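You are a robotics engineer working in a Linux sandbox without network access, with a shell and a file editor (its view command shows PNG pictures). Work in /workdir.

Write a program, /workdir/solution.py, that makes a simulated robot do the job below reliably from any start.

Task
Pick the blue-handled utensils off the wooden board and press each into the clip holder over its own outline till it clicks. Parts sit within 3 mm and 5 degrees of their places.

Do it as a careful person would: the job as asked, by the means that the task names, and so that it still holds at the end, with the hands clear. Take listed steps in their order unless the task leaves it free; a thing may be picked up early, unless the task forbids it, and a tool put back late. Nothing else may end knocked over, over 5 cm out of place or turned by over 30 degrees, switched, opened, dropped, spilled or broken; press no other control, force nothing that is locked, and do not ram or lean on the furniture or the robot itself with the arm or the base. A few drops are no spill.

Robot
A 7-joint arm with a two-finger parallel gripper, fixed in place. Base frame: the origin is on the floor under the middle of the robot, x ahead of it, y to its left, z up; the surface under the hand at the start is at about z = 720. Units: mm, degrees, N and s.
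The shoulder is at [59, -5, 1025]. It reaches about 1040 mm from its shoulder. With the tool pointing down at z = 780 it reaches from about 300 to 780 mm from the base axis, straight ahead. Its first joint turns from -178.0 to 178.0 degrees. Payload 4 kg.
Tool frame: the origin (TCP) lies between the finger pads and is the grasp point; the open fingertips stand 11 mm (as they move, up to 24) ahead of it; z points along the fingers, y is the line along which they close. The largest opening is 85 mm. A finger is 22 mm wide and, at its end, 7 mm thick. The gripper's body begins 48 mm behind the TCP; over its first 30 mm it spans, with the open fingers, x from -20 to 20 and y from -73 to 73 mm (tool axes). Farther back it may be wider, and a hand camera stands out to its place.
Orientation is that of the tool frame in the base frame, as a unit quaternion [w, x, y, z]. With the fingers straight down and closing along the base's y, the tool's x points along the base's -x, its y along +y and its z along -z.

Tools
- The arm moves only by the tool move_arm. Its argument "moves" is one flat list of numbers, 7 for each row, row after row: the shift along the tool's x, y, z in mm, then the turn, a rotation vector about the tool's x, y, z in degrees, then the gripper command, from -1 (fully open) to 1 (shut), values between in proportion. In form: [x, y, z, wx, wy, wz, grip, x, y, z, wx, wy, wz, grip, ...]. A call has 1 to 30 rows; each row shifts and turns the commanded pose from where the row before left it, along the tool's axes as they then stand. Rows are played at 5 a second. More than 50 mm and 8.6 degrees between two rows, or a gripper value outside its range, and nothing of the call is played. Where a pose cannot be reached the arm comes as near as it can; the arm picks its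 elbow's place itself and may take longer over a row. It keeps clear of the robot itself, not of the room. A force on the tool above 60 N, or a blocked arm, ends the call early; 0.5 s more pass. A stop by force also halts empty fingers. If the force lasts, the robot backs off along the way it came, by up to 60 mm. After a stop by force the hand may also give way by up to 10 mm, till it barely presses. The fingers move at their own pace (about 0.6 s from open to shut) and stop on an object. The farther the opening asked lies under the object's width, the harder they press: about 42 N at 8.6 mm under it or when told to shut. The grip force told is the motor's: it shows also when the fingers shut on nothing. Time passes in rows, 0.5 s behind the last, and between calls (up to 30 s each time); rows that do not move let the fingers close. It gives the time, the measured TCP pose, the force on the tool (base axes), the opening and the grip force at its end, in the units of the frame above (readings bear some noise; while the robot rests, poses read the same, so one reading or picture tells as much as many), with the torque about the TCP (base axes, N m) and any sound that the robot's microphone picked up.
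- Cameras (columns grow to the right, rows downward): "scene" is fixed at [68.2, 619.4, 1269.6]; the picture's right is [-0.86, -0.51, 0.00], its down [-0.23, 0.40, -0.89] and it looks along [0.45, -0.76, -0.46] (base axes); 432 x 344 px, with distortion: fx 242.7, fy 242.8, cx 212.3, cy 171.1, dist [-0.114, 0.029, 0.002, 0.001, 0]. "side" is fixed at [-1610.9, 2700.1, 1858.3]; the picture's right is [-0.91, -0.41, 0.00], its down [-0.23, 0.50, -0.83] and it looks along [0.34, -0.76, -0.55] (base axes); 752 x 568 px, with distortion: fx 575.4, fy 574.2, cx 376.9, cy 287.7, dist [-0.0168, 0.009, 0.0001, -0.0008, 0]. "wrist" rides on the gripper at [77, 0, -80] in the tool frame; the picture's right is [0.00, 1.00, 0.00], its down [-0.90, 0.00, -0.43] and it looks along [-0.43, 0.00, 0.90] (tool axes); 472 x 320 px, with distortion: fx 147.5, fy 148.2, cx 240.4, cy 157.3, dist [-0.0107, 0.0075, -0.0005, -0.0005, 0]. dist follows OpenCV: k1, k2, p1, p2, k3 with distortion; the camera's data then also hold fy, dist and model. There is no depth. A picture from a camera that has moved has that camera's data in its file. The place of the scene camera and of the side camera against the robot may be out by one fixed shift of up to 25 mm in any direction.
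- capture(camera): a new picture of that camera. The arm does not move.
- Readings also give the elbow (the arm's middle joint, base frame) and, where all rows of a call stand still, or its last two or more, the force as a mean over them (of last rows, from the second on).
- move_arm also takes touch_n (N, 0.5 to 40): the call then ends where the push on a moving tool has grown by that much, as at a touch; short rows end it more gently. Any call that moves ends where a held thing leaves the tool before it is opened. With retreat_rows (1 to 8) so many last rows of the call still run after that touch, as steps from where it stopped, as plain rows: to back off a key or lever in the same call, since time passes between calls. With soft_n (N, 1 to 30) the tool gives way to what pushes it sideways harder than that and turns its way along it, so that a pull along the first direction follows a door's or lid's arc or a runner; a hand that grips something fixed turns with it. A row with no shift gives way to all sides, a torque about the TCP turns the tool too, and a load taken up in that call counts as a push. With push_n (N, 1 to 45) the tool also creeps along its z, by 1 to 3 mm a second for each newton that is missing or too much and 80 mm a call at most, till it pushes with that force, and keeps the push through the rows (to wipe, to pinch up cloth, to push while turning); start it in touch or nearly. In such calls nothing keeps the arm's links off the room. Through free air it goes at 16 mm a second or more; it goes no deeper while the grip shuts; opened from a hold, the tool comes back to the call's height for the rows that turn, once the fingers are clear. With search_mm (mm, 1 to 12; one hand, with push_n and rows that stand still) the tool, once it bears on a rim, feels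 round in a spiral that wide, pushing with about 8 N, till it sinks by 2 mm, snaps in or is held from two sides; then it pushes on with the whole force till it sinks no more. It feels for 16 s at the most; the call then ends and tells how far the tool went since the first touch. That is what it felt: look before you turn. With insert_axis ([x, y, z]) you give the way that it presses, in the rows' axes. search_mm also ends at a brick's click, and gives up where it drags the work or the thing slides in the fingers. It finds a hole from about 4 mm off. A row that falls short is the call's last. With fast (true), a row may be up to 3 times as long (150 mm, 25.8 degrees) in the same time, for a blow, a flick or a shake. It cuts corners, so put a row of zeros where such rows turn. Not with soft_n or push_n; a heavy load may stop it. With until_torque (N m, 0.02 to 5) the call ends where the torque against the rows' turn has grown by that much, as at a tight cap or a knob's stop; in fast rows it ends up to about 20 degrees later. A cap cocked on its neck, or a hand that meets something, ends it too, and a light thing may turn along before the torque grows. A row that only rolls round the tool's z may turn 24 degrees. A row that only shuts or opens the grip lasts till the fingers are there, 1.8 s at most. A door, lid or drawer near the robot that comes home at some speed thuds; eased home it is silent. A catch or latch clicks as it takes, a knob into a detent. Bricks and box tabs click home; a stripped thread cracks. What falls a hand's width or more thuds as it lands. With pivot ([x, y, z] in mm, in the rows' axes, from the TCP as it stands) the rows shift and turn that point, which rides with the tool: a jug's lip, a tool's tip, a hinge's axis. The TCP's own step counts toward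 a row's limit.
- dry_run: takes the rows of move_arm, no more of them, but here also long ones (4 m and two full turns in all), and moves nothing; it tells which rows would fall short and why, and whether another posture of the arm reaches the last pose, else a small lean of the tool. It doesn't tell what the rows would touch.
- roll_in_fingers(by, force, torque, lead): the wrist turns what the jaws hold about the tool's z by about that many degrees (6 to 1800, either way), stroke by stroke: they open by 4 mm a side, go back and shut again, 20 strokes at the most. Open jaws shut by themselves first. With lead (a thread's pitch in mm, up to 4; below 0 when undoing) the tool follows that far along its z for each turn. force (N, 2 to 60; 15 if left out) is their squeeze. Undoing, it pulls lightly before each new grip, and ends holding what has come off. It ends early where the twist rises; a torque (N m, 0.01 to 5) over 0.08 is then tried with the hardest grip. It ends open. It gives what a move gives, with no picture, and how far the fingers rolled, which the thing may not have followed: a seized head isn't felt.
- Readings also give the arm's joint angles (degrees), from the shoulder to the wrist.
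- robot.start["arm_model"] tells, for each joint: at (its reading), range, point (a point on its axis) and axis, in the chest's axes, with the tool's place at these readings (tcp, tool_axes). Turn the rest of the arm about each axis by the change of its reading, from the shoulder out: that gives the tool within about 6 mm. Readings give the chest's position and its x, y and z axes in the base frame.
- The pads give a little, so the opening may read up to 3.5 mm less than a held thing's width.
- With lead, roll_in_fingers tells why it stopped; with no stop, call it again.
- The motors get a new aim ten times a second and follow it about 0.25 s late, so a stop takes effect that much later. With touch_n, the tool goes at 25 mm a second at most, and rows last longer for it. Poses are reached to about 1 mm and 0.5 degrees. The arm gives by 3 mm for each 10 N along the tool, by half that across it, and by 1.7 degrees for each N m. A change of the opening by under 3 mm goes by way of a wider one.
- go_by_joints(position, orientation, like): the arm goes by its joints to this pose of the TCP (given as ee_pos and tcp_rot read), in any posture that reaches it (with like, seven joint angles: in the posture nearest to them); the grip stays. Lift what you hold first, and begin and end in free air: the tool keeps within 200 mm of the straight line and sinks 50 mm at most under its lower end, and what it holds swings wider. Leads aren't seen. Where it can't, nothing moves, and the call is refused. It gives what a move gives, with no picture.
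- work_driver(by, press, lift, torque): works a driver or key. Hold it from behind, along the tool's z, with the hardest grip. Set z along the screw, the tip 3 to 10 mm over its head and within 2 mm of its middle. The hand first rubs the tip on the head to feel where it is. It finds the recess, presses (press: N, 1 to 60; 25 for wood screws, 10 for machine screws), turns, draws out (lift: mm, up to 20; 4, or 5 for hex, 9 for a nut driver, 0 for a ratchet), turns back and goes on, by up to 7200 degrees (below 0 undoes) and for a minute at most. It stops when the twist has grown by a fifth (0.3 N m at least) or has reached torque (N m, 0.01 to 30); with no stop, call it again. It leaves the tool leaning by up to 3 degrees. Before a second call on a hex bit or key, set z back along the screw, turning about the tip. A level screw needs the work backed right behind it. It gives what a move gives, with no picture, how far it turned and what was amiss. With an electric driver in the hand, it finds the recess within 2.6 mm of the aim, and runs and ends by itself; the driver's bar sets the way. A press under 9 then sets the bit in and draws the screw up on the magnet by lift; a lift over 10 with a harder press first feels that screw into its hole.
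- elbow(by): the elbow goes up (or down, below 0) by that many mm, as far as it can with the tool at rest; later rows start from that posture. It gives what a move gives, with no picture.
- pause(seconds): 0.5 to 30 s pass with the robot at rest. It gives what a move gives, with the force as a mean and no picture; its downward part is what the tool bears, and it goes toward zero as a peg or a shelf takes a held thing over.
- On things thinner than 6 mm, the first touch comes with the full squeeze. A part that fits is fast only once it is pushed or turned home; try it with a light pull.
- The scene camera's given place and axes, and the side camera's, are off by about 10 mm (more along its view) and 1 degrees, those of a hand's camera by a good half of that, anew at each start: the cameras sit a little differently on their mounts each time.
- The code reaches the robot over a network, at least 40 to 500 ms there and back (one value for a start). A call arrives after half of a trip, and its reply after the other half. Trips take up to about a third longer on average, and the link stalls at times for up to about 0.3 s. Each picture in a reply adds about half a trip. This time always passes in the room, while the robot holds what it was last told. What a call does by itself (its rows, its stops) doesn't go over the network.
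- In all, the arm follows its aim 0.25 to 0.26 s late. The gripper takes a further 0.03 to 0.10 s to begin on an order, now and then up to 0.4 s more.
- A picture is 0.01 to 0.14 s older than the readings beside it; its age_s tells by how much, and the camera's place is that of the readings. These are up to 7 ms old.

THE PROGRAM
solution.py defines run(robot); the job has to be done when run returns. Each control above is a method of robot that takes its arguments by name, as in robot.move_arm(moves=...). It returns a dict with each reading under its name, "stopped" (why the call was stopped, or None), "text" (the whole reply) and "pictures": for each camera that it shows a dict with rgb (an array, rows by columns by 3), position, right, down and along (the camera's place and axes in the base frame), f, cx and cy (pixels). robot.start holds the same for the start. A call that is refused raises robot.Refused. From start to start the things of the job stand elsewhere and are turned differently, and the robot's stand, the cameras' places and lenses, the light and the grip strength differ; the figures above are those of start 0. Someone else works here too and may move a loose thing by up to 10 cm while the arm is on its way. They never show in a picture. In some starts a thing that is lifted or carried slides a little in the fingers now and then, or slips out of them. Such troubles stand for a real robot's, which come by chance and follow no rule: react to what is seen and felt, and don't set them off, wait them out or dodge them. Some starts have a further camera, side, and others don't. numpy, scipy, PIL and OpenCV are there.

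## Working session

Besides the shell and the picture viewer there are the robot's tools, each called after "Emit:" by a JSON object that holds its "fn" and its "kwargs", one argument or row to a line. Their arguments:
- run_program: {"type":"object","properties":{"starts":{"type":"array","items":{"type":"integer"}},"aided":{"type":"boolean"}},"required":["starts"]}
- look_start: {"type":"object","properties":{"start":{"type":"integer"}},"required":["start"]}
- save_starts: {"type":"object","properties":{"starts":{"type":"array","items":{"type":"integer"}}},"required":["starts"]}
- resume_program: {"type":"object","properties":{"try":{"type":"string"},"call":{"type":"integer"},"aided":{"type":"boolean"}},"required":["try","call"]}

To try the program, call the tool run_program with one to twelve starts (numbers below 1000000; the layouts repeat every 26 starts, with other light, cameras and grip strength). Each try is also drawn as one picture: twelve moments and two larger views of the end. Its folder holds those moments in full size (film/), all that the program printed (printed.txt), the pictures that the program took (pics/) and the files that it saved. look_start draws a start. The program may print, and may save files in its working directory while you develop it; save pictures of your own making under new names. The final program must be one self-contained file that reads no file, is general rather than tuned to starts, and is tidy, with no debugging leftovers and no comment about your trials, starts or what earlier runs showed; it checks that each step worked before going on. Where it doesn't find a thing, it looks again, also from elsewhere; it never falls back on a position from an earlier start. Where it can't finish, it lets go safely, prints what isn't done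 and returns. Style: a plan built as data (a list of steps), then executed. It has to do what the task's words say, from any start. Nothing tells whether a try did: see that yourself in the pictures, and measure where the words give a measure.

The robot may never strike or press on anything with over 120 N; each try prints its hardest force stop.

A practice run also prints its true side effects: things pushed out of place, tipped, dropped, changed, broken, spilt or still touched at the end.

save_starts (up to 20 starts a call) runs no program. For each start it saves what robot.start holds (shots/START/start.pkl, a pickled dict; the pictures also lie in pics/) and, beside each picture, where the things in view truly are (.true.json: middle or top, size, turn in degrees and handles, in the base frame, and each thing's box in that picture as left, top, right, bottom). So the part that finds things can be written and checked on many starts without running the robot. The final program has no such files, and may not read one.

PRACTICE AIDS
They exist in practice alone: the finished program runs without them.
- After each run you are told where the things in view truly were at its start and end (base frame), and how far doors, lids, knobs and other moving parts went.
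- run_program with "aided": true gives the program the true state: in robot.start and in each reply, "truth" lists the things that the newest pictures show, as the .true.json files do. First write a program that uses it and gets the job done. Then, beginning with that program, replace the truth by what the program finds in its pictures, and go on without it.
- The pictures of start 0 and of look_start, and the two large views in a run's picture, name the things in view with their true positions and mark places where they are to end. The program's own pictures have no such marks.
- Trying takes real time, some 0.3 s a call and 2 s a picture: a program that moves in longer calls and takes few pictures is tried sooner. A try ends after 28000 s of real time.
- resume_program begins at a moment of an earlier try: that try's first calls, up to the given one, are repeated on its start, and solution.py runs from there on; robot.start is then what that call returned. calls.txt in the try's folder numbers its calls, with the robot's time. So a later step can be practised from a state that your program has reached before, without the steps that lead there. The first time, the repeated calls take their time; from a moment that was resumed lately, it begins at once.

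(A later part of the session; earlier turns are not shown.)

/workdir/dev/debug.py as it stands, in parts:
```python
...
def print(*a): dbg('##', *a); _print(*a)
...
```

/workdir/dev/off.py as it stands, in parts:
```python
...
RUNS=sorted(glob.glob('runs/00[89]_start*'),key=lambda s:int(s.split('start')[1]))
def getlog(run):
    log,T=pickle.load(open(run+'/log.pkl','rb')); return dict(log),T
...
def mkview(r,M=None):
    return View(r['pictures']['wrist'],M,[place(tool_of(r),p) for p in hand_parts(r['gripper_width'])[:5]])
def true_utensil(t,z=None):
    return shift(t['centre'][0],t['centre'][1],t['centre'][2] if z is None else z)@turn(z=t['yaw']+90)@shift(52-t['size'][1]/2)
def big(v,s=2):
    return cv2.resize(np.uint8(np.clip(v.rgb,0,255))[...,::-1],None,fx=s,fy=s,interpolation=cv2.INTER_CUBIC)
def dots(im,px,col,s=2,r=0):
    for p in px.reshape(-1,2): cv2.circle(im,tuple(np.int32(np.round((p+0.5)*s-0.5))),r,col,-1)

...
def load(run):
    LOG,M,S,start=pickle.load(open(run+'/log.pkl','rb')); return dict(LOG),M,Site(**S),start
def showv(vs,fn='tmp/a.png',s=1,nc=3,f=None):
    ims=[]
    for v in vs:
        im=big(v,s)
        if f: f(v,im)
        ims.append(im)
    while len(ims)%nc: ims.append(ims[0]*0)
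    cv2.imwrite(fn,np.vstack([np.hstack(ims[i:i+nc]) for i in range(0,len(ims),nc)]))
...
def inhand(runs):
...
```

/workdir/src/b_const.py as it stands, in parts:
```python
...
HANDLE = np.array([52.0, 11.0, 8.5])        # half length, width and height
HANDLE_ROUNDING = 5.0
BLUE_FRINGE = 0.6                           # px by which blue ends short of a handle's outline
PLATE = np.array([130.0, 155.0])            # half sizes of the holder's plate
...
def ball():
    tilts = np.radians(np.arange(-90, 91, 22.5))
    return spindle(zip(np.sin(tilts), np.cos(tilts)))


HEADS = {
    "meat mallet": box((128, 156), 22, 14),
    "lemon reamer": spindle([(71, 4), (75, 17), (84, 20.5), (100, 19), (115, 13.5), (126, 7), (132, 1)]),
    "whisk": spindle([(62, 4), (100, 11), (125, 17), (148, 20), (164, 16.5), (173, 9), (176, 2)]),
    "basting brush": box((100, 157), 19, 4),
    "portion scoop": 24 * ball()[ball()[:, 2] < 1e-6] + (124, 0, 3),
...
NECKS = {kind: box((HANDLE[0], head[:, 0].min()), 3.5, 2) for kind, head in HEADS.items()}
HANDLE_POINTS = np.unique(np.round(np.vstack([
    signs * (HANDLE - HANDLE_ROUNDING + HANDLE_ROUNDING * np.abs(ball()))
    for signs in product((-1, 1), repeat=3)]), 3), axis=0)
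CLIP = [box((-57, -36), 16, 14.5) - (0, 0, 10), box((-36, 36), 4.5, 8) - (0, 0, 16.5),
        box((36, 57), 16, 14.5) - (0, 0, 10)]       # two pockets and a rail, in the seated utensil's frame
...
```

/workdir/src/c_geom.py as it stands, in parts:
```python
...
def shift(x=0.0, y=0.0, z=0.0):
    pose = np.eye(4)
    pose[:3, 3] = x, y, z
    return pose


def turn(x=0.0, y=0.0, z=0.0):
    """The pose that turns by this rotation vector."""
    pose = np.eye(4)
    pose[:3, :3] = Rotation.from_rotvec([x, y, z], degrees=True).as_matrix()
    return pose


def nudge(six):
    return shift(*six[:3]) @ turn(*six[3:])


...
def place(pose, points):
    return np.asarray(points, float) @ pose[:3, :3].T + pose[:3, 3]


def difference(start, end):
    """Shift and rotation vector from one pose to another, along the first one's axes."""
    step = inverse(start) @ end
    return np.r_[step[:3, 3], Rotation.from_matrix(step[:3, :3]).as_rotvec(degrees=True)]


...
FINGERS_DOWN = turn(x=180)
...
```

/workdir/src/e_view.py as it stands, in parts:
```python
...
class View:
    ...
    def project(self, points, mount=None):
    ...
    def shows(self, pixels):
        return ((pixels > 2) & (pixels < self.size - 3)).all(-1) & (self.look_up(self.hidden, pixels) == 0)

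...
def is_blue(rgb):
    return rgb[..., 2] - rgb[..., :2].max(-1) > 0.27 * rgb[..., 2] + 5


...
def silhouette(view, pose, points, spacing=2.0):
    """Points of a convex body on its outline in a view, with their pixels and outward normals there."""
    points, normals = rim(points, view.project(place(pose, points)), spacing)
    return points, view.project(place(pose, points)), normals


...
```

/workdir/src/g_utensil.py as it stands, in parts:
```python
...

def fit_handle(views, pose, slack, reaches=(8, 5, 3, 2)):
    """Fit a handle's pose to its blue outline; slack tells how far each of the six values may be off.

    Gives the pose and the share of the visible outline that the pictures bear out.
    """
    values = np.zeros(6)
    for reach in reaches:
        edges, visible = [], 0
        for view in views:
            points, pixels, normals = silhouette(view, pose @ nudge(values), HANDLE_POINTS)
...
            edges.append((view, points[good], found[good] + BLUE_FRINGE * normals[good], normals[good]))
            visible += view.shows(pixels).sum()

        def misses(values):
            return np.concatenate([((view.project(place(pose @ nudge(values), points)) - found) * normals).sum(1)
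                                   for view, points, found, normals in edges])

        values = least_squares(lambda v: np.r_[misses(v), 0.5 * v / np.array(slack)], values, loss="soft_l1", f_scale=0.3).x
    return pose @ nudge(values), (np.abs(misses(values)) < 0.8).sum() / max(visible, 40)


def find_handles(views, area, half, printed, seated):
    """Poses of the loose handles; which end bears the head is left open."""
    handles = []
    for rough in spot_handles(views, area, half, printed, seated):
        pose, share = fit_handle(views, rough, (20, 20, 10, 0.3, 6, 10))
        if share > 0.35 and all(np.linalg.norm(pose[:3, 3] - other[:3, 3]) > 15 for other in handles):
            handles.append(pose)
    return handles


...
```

Emit:
{"fn": "run_program", "kwargs": {
  "starts": [5,2,4,10],
  "aided": true
}}

```text
start 5: the program ran to its end; ended at 322 s after 174 calls; force stops 0; side effects: none; picture: runs/012_start5/film.png
truly, at the start (base frame, mm): blue-handled portion scoop middle [565.0, 178.0, 741.0], turned -87.0 degrees; blue-handled basting brush middle [570.0, 254.0, 740.0], turned 88.0 degrees; blue-handled whisk middle [470.0, 29.0, 742.0], turned 97.0 degrees; blue-handled lemon reamer middle [559.0, -488.0, 749.0], turned -87.0 degrees; blue-handled meat mallet middle [575.0, -413.0, 744.0], turned 92.0 degrees; small end plug middle [483.0, 359.0, 735.0], turned 0.0 degrees; rinse nozzle middle [529.0, 359.0, 735.0], turned 0.0 degrees; rinse nozzle middle [483.0, 411.0, 735.0], turned 0.0 degrees; rinse nozzle middle [575.0, 359.0, 735.0], turned 0.0 degrees; rinse nozzle block middle [529.0, 385.0, 726.0], turned -90.0 degrees; small end plug middle [529.0, 411.0, 735.0], turned 0.0 degrees; rinse nozzle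 middle [575.0, 411.0, 735.0], turned 0.0 degrees; brass thumb nut middle [665.0, 350.0, 729.0], turned 0.0 degrees; red-handled portion scoop middle [745.0, 160.0, 741.0], turned 4.0 degrees
truly, at the end (base frame, mm): blue-handled portion scoop middle [562.0, -85.0, 758.0], turned -90.0 degrees; blue-handled basting brush middle [567.0, -145.0, 764.0], turned -89.0 degrees; blue-handled whisk middle [577.0, -205.0, 764.0], turned -89.0 degrees; blue-handled lemon reamer middle [555.0, -265.0, 764.0], turned -90.0 degrees; blue-handled meat mallet middle [567.0, -325.0, 764.0], turned -90.0 degrees; utensil clip holder middle [575.0, -205.0, 750.0], turned -90.0 degrees; long wooden board middle [610.0, -115.0, 726.0], turned -90.0 degrees; dessert fork middle [752.0, -160.0, 742.0], turned 93.0 degrees; red-handled portion scoop middle [745.0, 160.0, 741.0], turned 4.0 degrees
All five utensils sit in their clips.

start 2: the program ran to its end; ended at 369 s after 196 calls; force stops 0; side effects: none; picture: runs/012_start2/film.png
truly, at the start (base frame, mm): blue-handled portion scoop middle [615.0, 278.0, 741.0], turned -87.0 degrees; blue-handled basting brush middle [620.0, 354.0, 740.0], turned 88.0 degrees; blue-handled whisk middle [631.0, 202.0, 747.0], turned 93.0 degrees; blue-handled lemon reamer middle [594.0, -442.0, 737.0], turned 93.0 degrees; blue-handled meat mallet middle [625.0, -313.0, 744.0], turned 92.0 degrees; utensil clip holder middle [625.0, -105.0, 750.0], turned -90.0 degrees; long wooden board middle [660.0, -15.0, 726.0], turned -90.0 degrees; dessert fork middle [802.0, -60.0, 742.0], turned 93.0 degrees; soup spoon middle [795.0, -310.0, 738.0], turned 84.0 degrees
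truly, at the end (base frame, mm): blue-handled portion scoop middle [612.0, 15.0, 758.0], turned -90.0 degrees; blue-handled basting brush middle [617.0, -45.0, 764.0], turned -90.0 degrees; blue-handled whisk middle [627.0, -105.0, 764.0], turned -90.0 degrees; blue-handled lemon reamer middle [605.0, -165.0, 764.0], turned -90.0 degrees; blue-handled meat mallet middle [617.0, -225.0, 764.0], turned -90.0 degrees; utensil clip holder middle [625.0, -105.0, 750.0], turned -90.0 degrees; long wooden board middle [660.0, -15.0, 726.0], turned -90.0 degrees; dessert fork middle [802.0, -60.0, 742.0], turned 93.0 degrees; soup spoon middle [795.0, -310.0, 738.0], turned 84.0 degrees; red-handled portion scoop middle [795.0, 260.0, 741.0], turned 4.0 degrees
All five utensils sit in their clips.

start 4: the program ran to its end; ended at 475 s after 293 calls; force stops 0; side effects: none; picture: runs/012_start4/film.png
truly, at the start (base frame, mm): blue-handled portion scoop middle [615.0, 428.0, 741.0], turned -87.0 degrees; blue-handled basting brush middle [620.0, 504.0, 740.0], turned 88.0 degrees; blue-handled whisk middle [631.0, 352.0, 747.0], turned 93.0 degrees; blue-handled lemon reamer middle [658.0, -313.0, 737.0], turned -89.0 degrees; blue-handled meat mallet middle [625.0, -163.0, 744.0], turned 92.0 degrees; small end plug middle [533.0, 609.0, 735.0], turned 0.0 degrees; rinse nozzle middle [579.0, 609.0, 735.0], turned 0.0 degrees
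truly, at the end (base frame, mm): blue-handled portion scoop middle [612.0, 165.0, 758.0], turned -90.0 degrees; blue-handled basting brush middle [617.0, 105.0, 764.0], turned -90.0 degrees; blue-handled whisk middle [627.0, 45.0, 764.0], turned -90.0 degrees; blue-handled lemon reamer middle [666.0, 264.0, 749.0], turned -89.0 degrees; blue-handled meat mallet middle [617.0, -75.0, 764.0], turned -90.0 degrees; utensil clip holder middle [625.0, 45.0, 750.0], turned -90.0 degrees; long wooden board middle [660.0, 135.0, 726.0], turned -90.0 degrees; dessert fork middle [802.0, 90.0, 742.0], turned 93.0 degrees; soup spoon middle [795.0, -160.0, 738.0], turned 84.0 degrees; red-handled portion scoop middle [795.0, 410.0, 741.0], turned 4.0 degrees
seat the lemon reamer: it has been moved
seat the lemon reamer: it has been moved
seat the lemon reamer: it has been moved
seat the lemon reamer: it has been moved
Not seated: lemon reamer

start 10: the program ran to its end; ended at 323 s after 170 calls; force stops 0; side effects: none; picture: runs/012_start10/film.png
truly, at the start (base frame, mm): blue-handled portion scoop middle [665.0, 378.0, 741.0], turned -87.0 degrees; blue-handled basting brush middle [670.0, 454.0, 740.0], turned 88.0 degrees; blue-handled whisk middle [532.0, 220.0, 741.0], turned 103.0 degrees; blue-handled lemon reamer middle [659.0, -288.0, 749.0], turned -87.0 degrees; blue-handled meat mallet middle [675.0, -213.0, 744.0], turned 92.0 degrees; utensil clip holder middle [675.0, -5.0, 750.0], turned -90.0 degrees; long wooden board middle [710.0, 85.0, 726.0], turned -90.0 degrees
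truly, at the end (base frame, mm): blue-handled portion scoop middle [662.0, 115.0, 758.0], turned -90.0 degrees; blue-handled basting brush middle [667.0, 55.0, 764.0], turned -90.0 degrees; blue-handled whisk middle [677.0, -5.0, 764.0], turned -90.0 degrees; blue-handled lemon reamer middle [655.0, -65.0, 764.0], turned -90.0 degrees; blue-handled meat mallet middle [667.0, -125.0, 764.0], turned -90.0 degrees; utensil clip holder middle [675.0, -5.0, 750.0], turned -90.0 degrees; long wooden board middle [710.0, 85.0, 726.0], turned -90.0 degrees; dessert fork middle [852.0, 40.0, 742.0], turned 93.0 degrees; soup spoon middle [845.0, -210.0, 738.0], turned 84.0 degrees; red-handled portion scoop middle [845.0, 360.0, 741.0], turned 4.0 degrees
All five utensils sit in their clips.
```

```bash
cd /workdir; cut -c1-210 runs/012_start5/dbg.txt; echo; grep -A22 -m1 "inspect lemon" runs/012_start4/dbg.txt | cut -c1-200; tail -1 runs/012_start4/dbg.txt; echo;  grep -A16 -m1 "inspect lemon" runs/012_start2/dbg.txt | cut -c1-200; tail -1 runs/012_start2/dbg.txt
```

```text
[14] holder [ 574.6 -205.1  739.3] 0.2 mount [-1.1  0.8  8.  -0.4  0.1  0.4] board (37,81,-7 h-0 p0) [172.5 399. ] 11s
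[31] survey {'mallet': '(51,-206,4 h-178 p2)', 'reamer': '(-55,-284,7 h2 p4)', 'whisk': '(-44,242,2 h-173 p1)', 'brush': '(47,458,1 h178 p-1)', 'scoop': '(-57,381,5 h3 p4)'} walls ['(36,-383,-19 h-90 p0)', '(36
[37] inspect whisk True (-44,242,4 h-173 p1) 2s
   grasp [ 0.  -0.  16.5 -0.  -0.   0. ] 36 0s
[45] held [ -1.1   0.4 -17.6   0.   -1.   -0.3] share 1.0 w 22.2 err [0.4 0.2 0.8] [42.0, 228.0, 42.0]
[48] held [ -3.4   0.3 -18.2   0.   -1.3  -0.4] share 1.08 w 22.2 err [-1.6  0.6  0.3] [42.0, 228.0, 42.0]
   [56] stop: None snap [ 516.8 -204.7  781.6] F [-4.9  2.   5.5] M [-0.15, -0.09, -0.1] w 22.2 
[56] pressed [-1.6  0.7 -0.3 -0.5 -0.1  0.1] F [-4.1  2.3  6.1]
[59] sits whisk True 1.0
[65] inspect basting brush True (47,457,2 h178 p-0) 1s
   grasp [ 0.   0.  16.5 -0.   0.   0. ] 36 0s
[74] held [ -0.5   0.8 -16.9  -0.    0.9  -0.7] share 1.04 w 22.0 err [0.1 0.9 0.2] [38.0, 209.0, 17.0]
[77] held [ -1.8   0.4 -17.5  -0.   -0.   -0.5] share 1.04 w 22.0 err [-0.3 -0.1  0.8] [38.0, 209.0, 17.0]
   [84] stop: None  [ 516.2 -145.5  786.2] F [-2.3  0.6  5.5] M [-0.05, 0.03, -0.1] w 22.0 
   [85] stop: None  [ 516.4 -145.6  785.8] F [-4.4  1.1  9.5] M [-0.06, -0.1, -0.22] w 22.0 
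   [86] stop: None snap [ 515.4 -145.   781.1] F [-0.9  2.1  5.4] M [0.02, -0.11, -0.09] w 22.0 
[86] pressed [-0.8  0.1 -0.2 -0.1 -0.3  0.1] F [-2.   1.9  5.6]
[89] sits basting brush True 1.0
[94] inspect portion scoop True (-57,381,5 h3 p4) 1s
   grasp [ 0.  -0.  16.5 -0.   0.  -0. ] 36 0s
[102] held [ -3.1   0.4 -18.8   0.   -4.   -0.2] share 1.0 w 21.8 err [-2.4  0.3  5.1] [48.0, 199.0, 28.0]
[104] held [ -3.2   0.4 -18.4   0.   -3.7  -0.3] share 0.91 w 21.8 err [-2.2 -0.1  5.4] [48.0, 199.0, 28.0]
   [110] stop: None  [518.4 -85.6 786.8] F [-3.3  0.6  4. ] M [-0.07, -0.18, -0.03] w 21.8 
   [111] stop: None  [517.5 -85.2 785.2] F [-2.8  0.3  4.2] M [-0.01, -0.18, 0.01] w 21.8 
   [112] stop: None snap [516.9 -84.9 781.4] F [-0.3  0.   1.7] M [0.07, 0.32, -0.03] w 21.8 
[112] pressed [-1.9 -0.2 -0.5  0.   0.5 -0.1] F [-0.7 -0.1  2.3]
[115] sits portion scoop True 1.0
[120] inspect lemon reamer True (-56,-284,8 h3 p5) 2s
   grasp [-0.   0.  16.5 -0.   0.   0. ] 36 0s
[129] held [ -2.5   0.9 -19.7   0.   -7.3  -0.1] share 1.0 w 21.9 err [-2.3  1.1  1.7] [42.0, 184.0, 42.0]
[131] held [ -3.3   0.4 -21.   -0.   -5.7  -0. ] share 0.87 w 21.9 err [-2.5  0.1 -0.3] [42.0, 184.0, 42.0]
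   [137] stop: None  [ 519.6 -266.   788.9] F [-4.3  0.1  6.7] M [0.04, -0.17, 0.04] w 21.9 
   [138] stop: None snap [ 517.6 -265.   782.9] F [-3.2  1.4  0.4] M [0.01, 0.08, 0.0] w 21.9 
[138] pressed [-2.6  1.2 -1.4 -0.1  0.1 -0.3] F [-3.2  0.5  3.2]
[141] sits lemon reamer True 1.0
[146] inspect meat mallet True (51,-206,5 h-178 p3) 1s
   grasp [ 0.   0.  16.5 -0.  -0.  -0. ] 36 0s
[154] held [ -0.    0.1 -17.2  -0.   -1.6   0.2] share 1.01 w 22.2 err [0.1 0.4 0.4] [44.0, 208.0, 28.0]
[157] held [ -2.1   0.6 -17.9  -0.   -2.2   0.1] share 0.92 w 22.2 err [-1.3  0.6 -0.2] [44.0, 208.0, 28.0]
   [162] stop: None  [ 518.  -327.   787.3] F [-1.5  1.7  5.7] M [0.0, -0.05, 0.01] w 22.2 
   [163] stop: None  [ 517.9 -326.9  787.2] F [-2.3  2.2  8.8] M [-0.03, -0.07, -0.04] w 22.2 
   [164] stop: None  [ 517.9 -326.8  787. ] F [-2.7  1.8  9.6] M [-0.01, -0.18, 0.02] w 22.2 
   [165] stop: None  [ 517.8 -326.7  786.8] F [-3.8  3.3 13.5] M [0.03, -0.05, -0.05] w 22.2 
   [166] stop: None snap [ 515.8 -325.1  780.2] F [-2.1  3.4  6.5] M [0.04, 0.07, 0.0] w 22.2 
[166] pressed [-1.8  1.7 -1.3 -0.  -0.1  0. ] F [-2.4  2.1  7.2]
[169] sits meat mallet True 1.0
[174] sits whisk True 1.0
[174] sits lemon reamer True 1.0
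[174] sits meat mallet True 1.0
[174] sits portion scoop True 0.99
[174] sits basting brush True 1.0
## All five utensils sit in their clips.
calls 174 time 321.7 cpu 40 max J3 55.9 elbow-wall 276

[129] inspect lemon reamer True (-7,-356,-0 h2 p8) 4s
   grasp [  0.    7.7  14.6 -28.   -0.    0. ] 29 18s
[138] held [  0.7   0.6 -20.8  27.3  -4.6  -0.2] share 0.78 w 22.8 err [1.6 1.5 3. ] [42.0, 184.0, 42.0]
   [140] stop: stopped in row 9: the force on the tool changed by as much a  [627.7 276.6 767.7] F [ 1.4 -0.8 -0.3] M [-0.02, -0.03, -0.04] w 22.8 
[143] set down (7,249,71 h-1 p-1) 1s
[148] inspect lemon reamer True (1,219,6 h1 p6) 1s
   grasp [-0.   0.  16.5 -0.   0.  -0. ] 36 0s
## seat the lemon reamer: it has been moved
[172] survey {'mallet': '(52,-206,4 h-178 p2)', 'reamer': '(2,219,6 h1 p5)'} walls ['(36,-384,-19 h-90 p0)', '(36,684,-19 h90 p0)'] board (36,88,-7 h0 p0) [174. 408.] 8s
[177] inspect lemon reamer True (1,219,6 h0 p6) 1s
   grasp [ 0.   0.  16.5 -0.   0.  -0. ] 36 0s
## seat the lemon reamer: it has been moved
[201] survey {'mallet': '(52,-206,4 h-178 p1)', 'reamer': '(2,219,6 h1 p5)'} walls ['(36,-384,-19 h-90 p0)'] board (36,88,-7 h0 p0) [174. 408.] 8s
[206] inspect lemon reamer True (1,219,6 h0 p6) 1s
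   grasp [ 0.   0.  16.5 -0.   0.  -0. ] 36 0s
## seat the lemon reamer: it has been moved
[229] survey {'mallet': '(52,-206,4 h-178 p1)', 'reamer': '(2,219,6 h1 p5)'} walls ['(36,-384,-19 h-90 p0)'] board (36,88,-7 h0 p0) [174. 408.] 9s
[234] inspect lemon reamer True (1,219,7 h0 p6) 1s
   grasp [ 0.   0.  16.5 -0.  -0.   0. ] 36 0s
## seat the lemon reamer: it has been moved
[258] survey {'mallet': '(52,-206,4 h-178 p1)', 'reamer': '(2,219,6 h1 p5)'} walls ['(36,-383,-19 h-90 p0)'] board (36,88,-7 h0 p0) [174. 408.] 9s
[264] inspect meat mallet True (51,-206,5 h-178 p2) 1s
   grasp [ 0.   0.  16.5 -0.  -0.   0. ] 36 0s
calls 293 time 474.5 cpu 110 max J3 68.7 elbow-wall 264

[119] inspect lemon reamer True (6,-334,-3 h-176 p3) 5s
   grasp [33.9 -5.1 25.8 12.  -0.  -0. ] 36 27s
[128] held [-32.6   0.1 -25.4 -12.1  -7.5  -1.2] share 0.87 w 21.1 err [ 4.8 -1.4  5.5] [42.0, 184.0, 42.0]
   [131] stop: stopped in row 7: the force on the tool changed by as much a  [656.  111.4 775.9] F [ 0.2 -0.1  0.2] M [-0.03, -0.03, 0.0] w 21.1 
[134] set down (36,207,82 h2 p-4) 1s
[139] inspect lemon reamer True (-7,222,7 h-1 p6) 1s
   grasp [-0.   0.  16.5 -0.  -0.   0. ] 36 0s
[148] held [ -2.4   1.2 -17.   -0.   -6.1   0.5] share 1.0 w 22.2 err [-3.3  1.   0.6] [42.0, 184.0, 42.0]
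[150] held [ -2.1   1.4 -17.3  -0.   -5.9   0.4] share 0.9 w 22.2 err [-3.4  1.  -0.5] [42.0, 184.0, 42.0]
   [156] stop: None  [ 568.  -167.   786.8] F [-3.3  0.8  6.5] M [-0.05, -0.05, -0.06] w 22.2 
   [157] stop: None  [ 567.5 -166.6  786.2] F [-2.7  3.  11.1] M [-0.01, -0.1, -0.11] w 22.2 
   [158] stop: None snap [ 565.8 -165.2  780.1] F [-1.1  2.7  3.7] M [-0.02, -0.01, -0.05] w 22.2 
[158] pressed [-2.4  1.8 -0.5  0.1 -0.2  0.1] F [-2.   2.7  3.4]
[161] sits lemon reamer True 1.0
[166] inspect meat mallet True (51,-206,4 h-178 p2) 1s
   grasp [ 0.   0.  16.5 -0.   0.   0. ] 36 0s
[175] held [  0.4  -0.  -16.    0.   -0.9   0.3] share 1.02 w 22.1 err [ 0.7  0.5 -0.3] [44.0, 208.0, 28.0]
calls 196 time 368.4 cpu 73 max J3 62.9 elbow-wall 348
```

```bash
cd /workdir; cat > dev/d4.py <<'EOF'
exec(open('dev/off.py').read())
D=[d for d in inhand(sorted(glob.glob('runs/012_*'))) if abs(difference(d[3]@FINGERS_DOWN,d[4])[3])<8]
print(len(D))
ims=[]
for run,n,v,tool,U,t in D[::2][:20]:
    c=v.project(place(U,[52,0,0])); im=big(v,5); 
    px=silhouette(v,U,HANDLE_POINTS,2.0)[1]; dots(im,px,(0,255,0),5,1)
    x,y=int(c[0]*5),int(c[1]*5); ims.append(im[y-100:y+100,x-120:x+120])
cv2.imwrite('tmp/a.png',np.vstack([np.hstack(ims[i:i+5]) for i in range(0,20,5)]))
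HP=HANDLE_POINTS.copy()
for c,b in product((0,1.5,3,5),(0.4,0.6)):
    HANDLE_POINTS=HP-np.outer(np.sign(HP[:,0])*(HP[:,2]<0),[c,0,0]); BLUE_FRINGE=b
    E=[]
    for run,n,v,tool,U,t in D:
        prior=tool@shift(z=16.5)@FINGERS_DOWN@turn(y=-t['tilt'])
        q,sh=fit_handle([v],prior,(15,.5,4,.1,8,.5),(20,10,5,3,2))
        E.append(np.r_[(place(q,[t['size'][1]/2-52,0,-5.5*('scoop' in t['name'])])-t['centre'])@q[:3,:3],abs(np.degrees(np.arcsin(q[2,0])))-t['tilt'],sh])
    E=np.array(E); print(c,b,np.round(E.mean(0),2).tolist(),np.round(E.std(0),2).tolist())
EOF
python3 dev/d4.py
```

```text
39
0 0.4 [-1.7, 0.6, -0.99, -0.15, 0.96] [1.56, 0.47, 1.22, 0.81, 0.07]
0 0.6 [-1.12, 0.62, 0.23, -0.08, 0.97] [1.55, 0.46, 1.28, 0.8, 0.08]
1.5 0.4 [-0.36, 0.61, -1.48, -0.1, 0.96] [1.51, 0.48, 1.24, 1.1, 0.08]
1.5 0.6 [0.28, 0.62, -0.21, -0.15, 0.98] [1.55, 0.46, 1.44, 0.91, 0.08]
3 0.4 [0.36, 0.61, -1.89, 0.04, 0.97] [1.34, 0.48, 1.25, 1.38, 0.09]
3 0.6 [0.9, 0.62, -0.6, -0.12, 0.99] [1.31, 0.46, 1.29, 1.13, 0.08]
5 0.4 [0.52, 0.61, -1.96, 0.1, 0.97] [1.53, 0.48, 1.37, 1.46, 0.09]
5 0.6 [1.07, 0.62, -0.64, -0.06, 0.99] [1.55, 0.46, 1.36, 1.19, 0.08]
```

View /workdir/tmp/a.png

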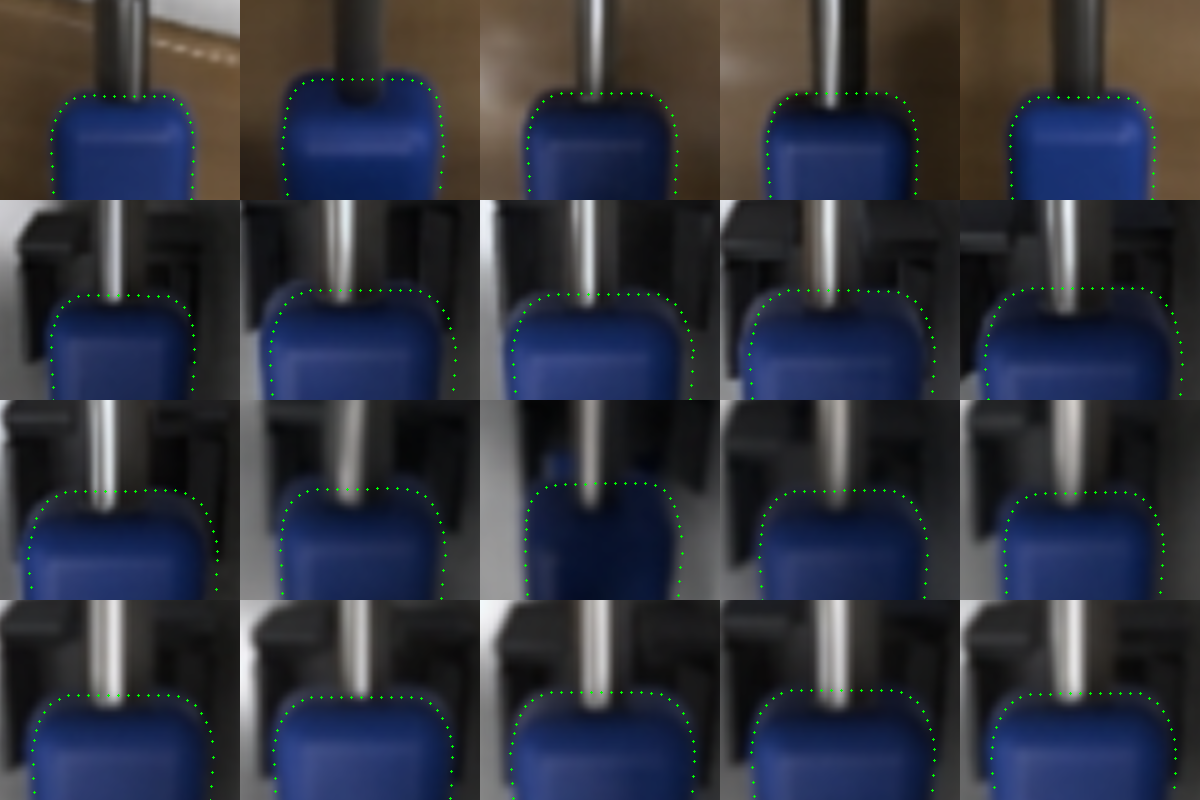

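```bash
cd /workdir; cat > dev/d4.py <<'EOF'
exec(open('dev/off.py').read())
D=[d for d in inhand(sorted(glob.glob('runs/012_*'))+sorted(glob.glob('runs/010_*'))) if abs(difference(d[3]@FINGERS_DOWN,d[4])[3])<8]
HP=HANDLE_POINTS.copy()
for c,b,sl in ((3,.5,(15,.5,4,.1,8,.5)),(3,.5,(15,1,1.5,.1,8,.5)),(2,.5,(15,1,1.5,.1,8,.5)),(2,.5,(15,1,.5,.1,8,.5))):
    HANDLE_POINTS=HP-np.outer(np.sign(HP[:,0])*(HP[:,2]<0),[c,0,0]); BLUE_FRINGE=b
    E=[]
    for run,n,v,tool,U,t in D:
        prior=tool@shift(z=17)@FINGERS_DOWN@turn(y=-min(t['tilt'],5))
        q,sh=fit_handle([v],prior,sl,(20,10,5,3,2))
        E.append(np.r_[(place(q,[t['size'][1]/2-52,0,-5.5*('scoop' in t['name'])])-t['centre'])@q[:3,:3],abs(np.degrees(np.arcsin(q[2,0])))-t['tilt'],sh])
    E=np.array(E); print(c,b,np.round(E.mean(0),2).tolist(),np.round(E.std(0),2).tolist())
    if sl[2]==1.5 and c==3:
        last=None
        for d,e in zip(D,E):
            print(('\n'+d[0][5:] if d[0]!=last else '')+f" {d[5]['name'].split()[-1][:2]}{'P' if d[4][2,3]>780 else 'w'}{e[0]:+.1f}",end=''); last=d[0]
        print()
EOF
python3 dev/d4.py
```

```text
3 0.5 [0.76, 0.36, -1.1, -0.29, 0.98] [1.22, 0.61, 1.04, 1.13, 0.09]
3 0.5 [0.77, 0.36, -1.06, -0.3, 0.98] [1.21, 0.61, 1.03, 1.12, 0.09]

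012_start10 whw+2.2 whP+0.8 brw+4.3 brP+2.4 scw+0.4 scP+0.5 rew+0.8 reP+1.0 maw+2.3 maP+0.9 maP+1.0
012_start2 whw+3.5 whP+0.4 brw+2.8 brP-0.1 scw-0.5 scP-0.5 rew-0.9 reP-1.0 maw+2.0 maP-0.6
012_start4 whw+3.4 whP-0.6 whP-1.8 brP+0.9 scw-0.5 scP-1.2 maw+2.0 maP+0.2
012_start5 whw+0.9 whP-0.1 brw+1.0 brP+0.9 scw-0.7 scP-0.4 rew-0.1 reP-0.3 maw+1.1 maP+0.4
010_start1 whw+1.5 whP+1.6 whP+0.8 whP+4.0 whw+1.5 whP+1.6 whP+1.3 rew+1.8 reP+1.4 reP+1.1 reP+0.0 rew+1.4 reP+1.4 reP+1.2 reP+2.6
010_start5 whw+0.6 whP+0.8 whP+0.0 whP+0.5 whw+0.7 whP+0.2 scw-0.2 rew+0.9 reP-0.2 reP-0.2 reP+0.5 rew-0.6 reP-0.2 maw+1.0 maP-0.4
2 0.5 [0.49, 0.36, -0.87, -0.3, 0.98] [1.26, 0.6, 1.01, 1.01, 0.08]
2 0.5 [0.53, 0.36, -0.72, -0.33, 0.98] [1.25, 0.6, 1.03, 1.0, 0.08]
```

```bash
cd /workdir; python3 - <<'EOF'
s=open('src/b_const.py').read()
s=s.replace("BLUE_FRINGE = 0.6 ","BLUE_FRINGE = 0.55")
s=s.replace('''HANDLE_POINTS = np.unique(np.round(np.vstack([
    signs * (HANDLE - HANDLE_ROUNDING + HANDLE_ROUNDING * np.abs(ball()))
    for signs in product((-1, 1), repeat=3)]), 3), axis=0)
''','''HANDLE_POINTS = np.unique(np.round(np.vstack([      # the lower rim of the ends shines grey, so it is cut back
    signs * (HANDLE - (2.5 * (signs[2] < 0), 0, 0) - HANDLE_ROUNDING * (1 - np.abs(ball())))
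    for signs in product((-1, 1), repeat=3)]), 3), axis=0)
''')
open('src/b_const.py','w').write(s)
EOF
cat > dev/d5.py <<'EOF'
exec(open('dev/off.py').read())
L,M,site,start=load('runs/012_start4')
ns=[n for n in L if 143<n<156]; print(ns)
V=[mkview(L[n],M) for n in ns]
U=site.holder@shift(1,219,6)@turn(y=-6)
U,sh=fit_handle(V[:2],U,(20,20,10,.3,6,10)); print(sh,difference(site.holder,U))
q,sh=fit_handle(V[2:],U,(10,10,.3,.1,.3,10)); print(sh,difference(U,q))
print([t for t in L[ns[2]]['truth'] if 'reamer' in t['name']], U[:3,3])
def f(v,im): dots(im,silhouette(v,U,HANDLE_POINTS)[1],(0,255,0),1); dots(im,silhouette(v,q,HANDLE_POINTS)[1],(0,0,255),1)
showv(V,f=f)
EOF
python3 dev/d5.py
```

```text
[146, 148, 153]
0.9926470588235294 [  2.8 219.    6.5  -0.   -4.6   0.6]
0.98 [ 2.2 -0.1  4.7 -0.  -2.8 -0.7]
[{'name': 'blue-handled lemon reamer', 'centre': [666.0, 264.0, 749.0], 'size': [42.0, 184.0, 42.0], 'yaw': -89.0, 'tilt': 5, 'foot_top_z': [719.0, 778.0]}] [627.1 264.3 745.7]
```

View /workdir/tmp/a.png

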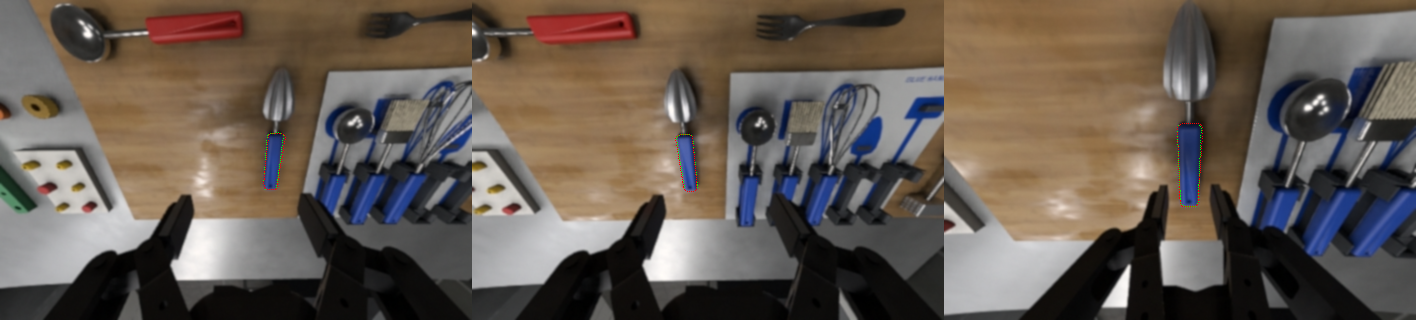

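```bash
cd /workdir; python3 - <<'EOF'
s=open('src/g_utensil.py').read()
i=s.index('def fit_handle'); j=s.index('def find_handles')
s=s[:i]+'''def fit_handle(views, pose, slack, reaches=(8, 5, 3, 2)):
    """Fit a handle's pose to its blue outline; slack tells how far each of the six values may be off.

    Gives the pose and the share of the visible outline that the pictures bear out.
    A seventh value allows for blur, by which the blue ends a little short of the outline.
    """
    values, slack = np.zeros(7), np.r_[slack, 0.2]
    for reach in reaches:
        edges, visible = [], 0
        for view in views:
            points, pixels, normals = silhouette(view, pose @ nudge(values[:6]), HANDLE_POINTS)
            found, steepness, inside, outside = view.edges(view.tones @ (-0.5, -0.5, 1), pixels, normals, reach)
            good = (steepness > 0.05) & is_blue(inside) & ~is_blue(outside)
            edges.append((view, points[good], found[good], normals[good]))
            visible += view.shows(pixels).sum()

        def misses(values):
            fitted = pose @ nudge(values[:6])
            return np.concatenate([((view.project(place(fitted, points)) - found) * normals).sum(1)
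                                   for view, points, found, normals in edges]) - BLUE_FRINGE - values[6]

        def costs(values):
            errors = misses(values) / 0.3
            return np.r_[0.4 * errors / (1 + errors ** 2) ** 0.25, values / slack]

        values = least_squares(costs, values, x_scale=slack).x
    fit_handle.fr = values[6]
    return pose @ nudge(values[:6]), (np.abs(misses(values)) < 0.8).sum() / max(visible, 40)


'''+s[j:]
open('src/g_utensil.py','w').write(s)
s=open('src/b_const.py').read()
s=s.replace("BLUE_FRINGE = 0.55","BLUE_FRINGE = 0.45")
open('src/b_const.py','w').write(s)
EOF
cat > dev/d4.py <<'EOF'
exec(open('dev/off.py').read())
D=[d for d in inhand(sorted(glob.glob('runs/012_*'))+sorted(glob.glob('runs/010_*'))) if abs(difference(d[3]@FINGERS_DOWN,d[4])[3])<8 and d[4][2,3]>780]
def err(q,t): return np.r_[(place(q,[t['size'][1]/2-52,0,-5.5*('scoop' in t['name'])])-t['centre'])@q[:3,:3],abs(np.degrees(np.arcsin(q[2,0])))-t['tilt']]
for sl in ((15,1,4,.1,8,.5),(15,1,1.5,.1,8,.5),(15,1,.7,.1,8,.5)):
    E=[]
    for run,n,v,tool,U,t in D:
        prior=tool@shift(z=17)@FINGERS_DOWN@turn(y=-min(t['tilt'],5))
        q,sh=fit_handle([v],prior,sl,(20,10,5,3,2)); E.append(np.r_[err(q,t),sh,fit_handle.fr])
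    E=np.array(E); print(sl,np.round(E.mean(0),2).tolist(),np.round(E.std(0),2).tolist())
cache=pickle.load(open('tmp/cache.pkl','rb')); E=[]
for run in RUNS:
    L,T=getlog(run); Hf,M,B,half,W=cache[run]
    for k in HEADS:
        if run.endswith('t0') and k=='whisk': continue
        V=[mkview(L[f'u_{k.split()[-1]}_{i}'],M) for i in (0,1)]; t=T['blue-handled '+k]; t.setdefault('tilt',0)
        q,sh=fit_handle(V,true_utensil(t,742)@shift(5,3),(20,20,10,.3,6,10)); E.append(np.r_[err(q,t),sh,fit_handle.fr])
E=np.array(E); print('close',np.round(np.median(E,0),2).tolist(),np.round(E.std(0),2).tolist(),np.abs(E).max(0))
EOF
python3 dev/d4.py
```

```text
(15, 1, 4, 0.1, 8, 0.5) [0.47, 0.39, -1.04, -0.01, 0.98, 0.09] [1.03, 0.64, 1.0, 0.9, 0.09, 0.05]
(15, 1, 1.5, 0.1, 8, 0.5) [0.75, 0.41, -0.45, -0.18, 0.98, 0.12] [1.05, 0.65, 1.17, 0.99, 0.1, 0.08]
(15, 1, 0.7, 0.1, 8, 0.5) [0.79, 0.42, 0.15, -0.1, 0.96, 0.14] [1.29, 0.66, 1.94, 0.95, 0.14, 0.14]
close [1.72, -0.02, 0.14, -0.67, 0.99, -0.15] [0.85, 0.64, 1.26, 1.23, 0.03, 0.12] [4.5 2.7 6.1 2.5 1.  0.4]
```

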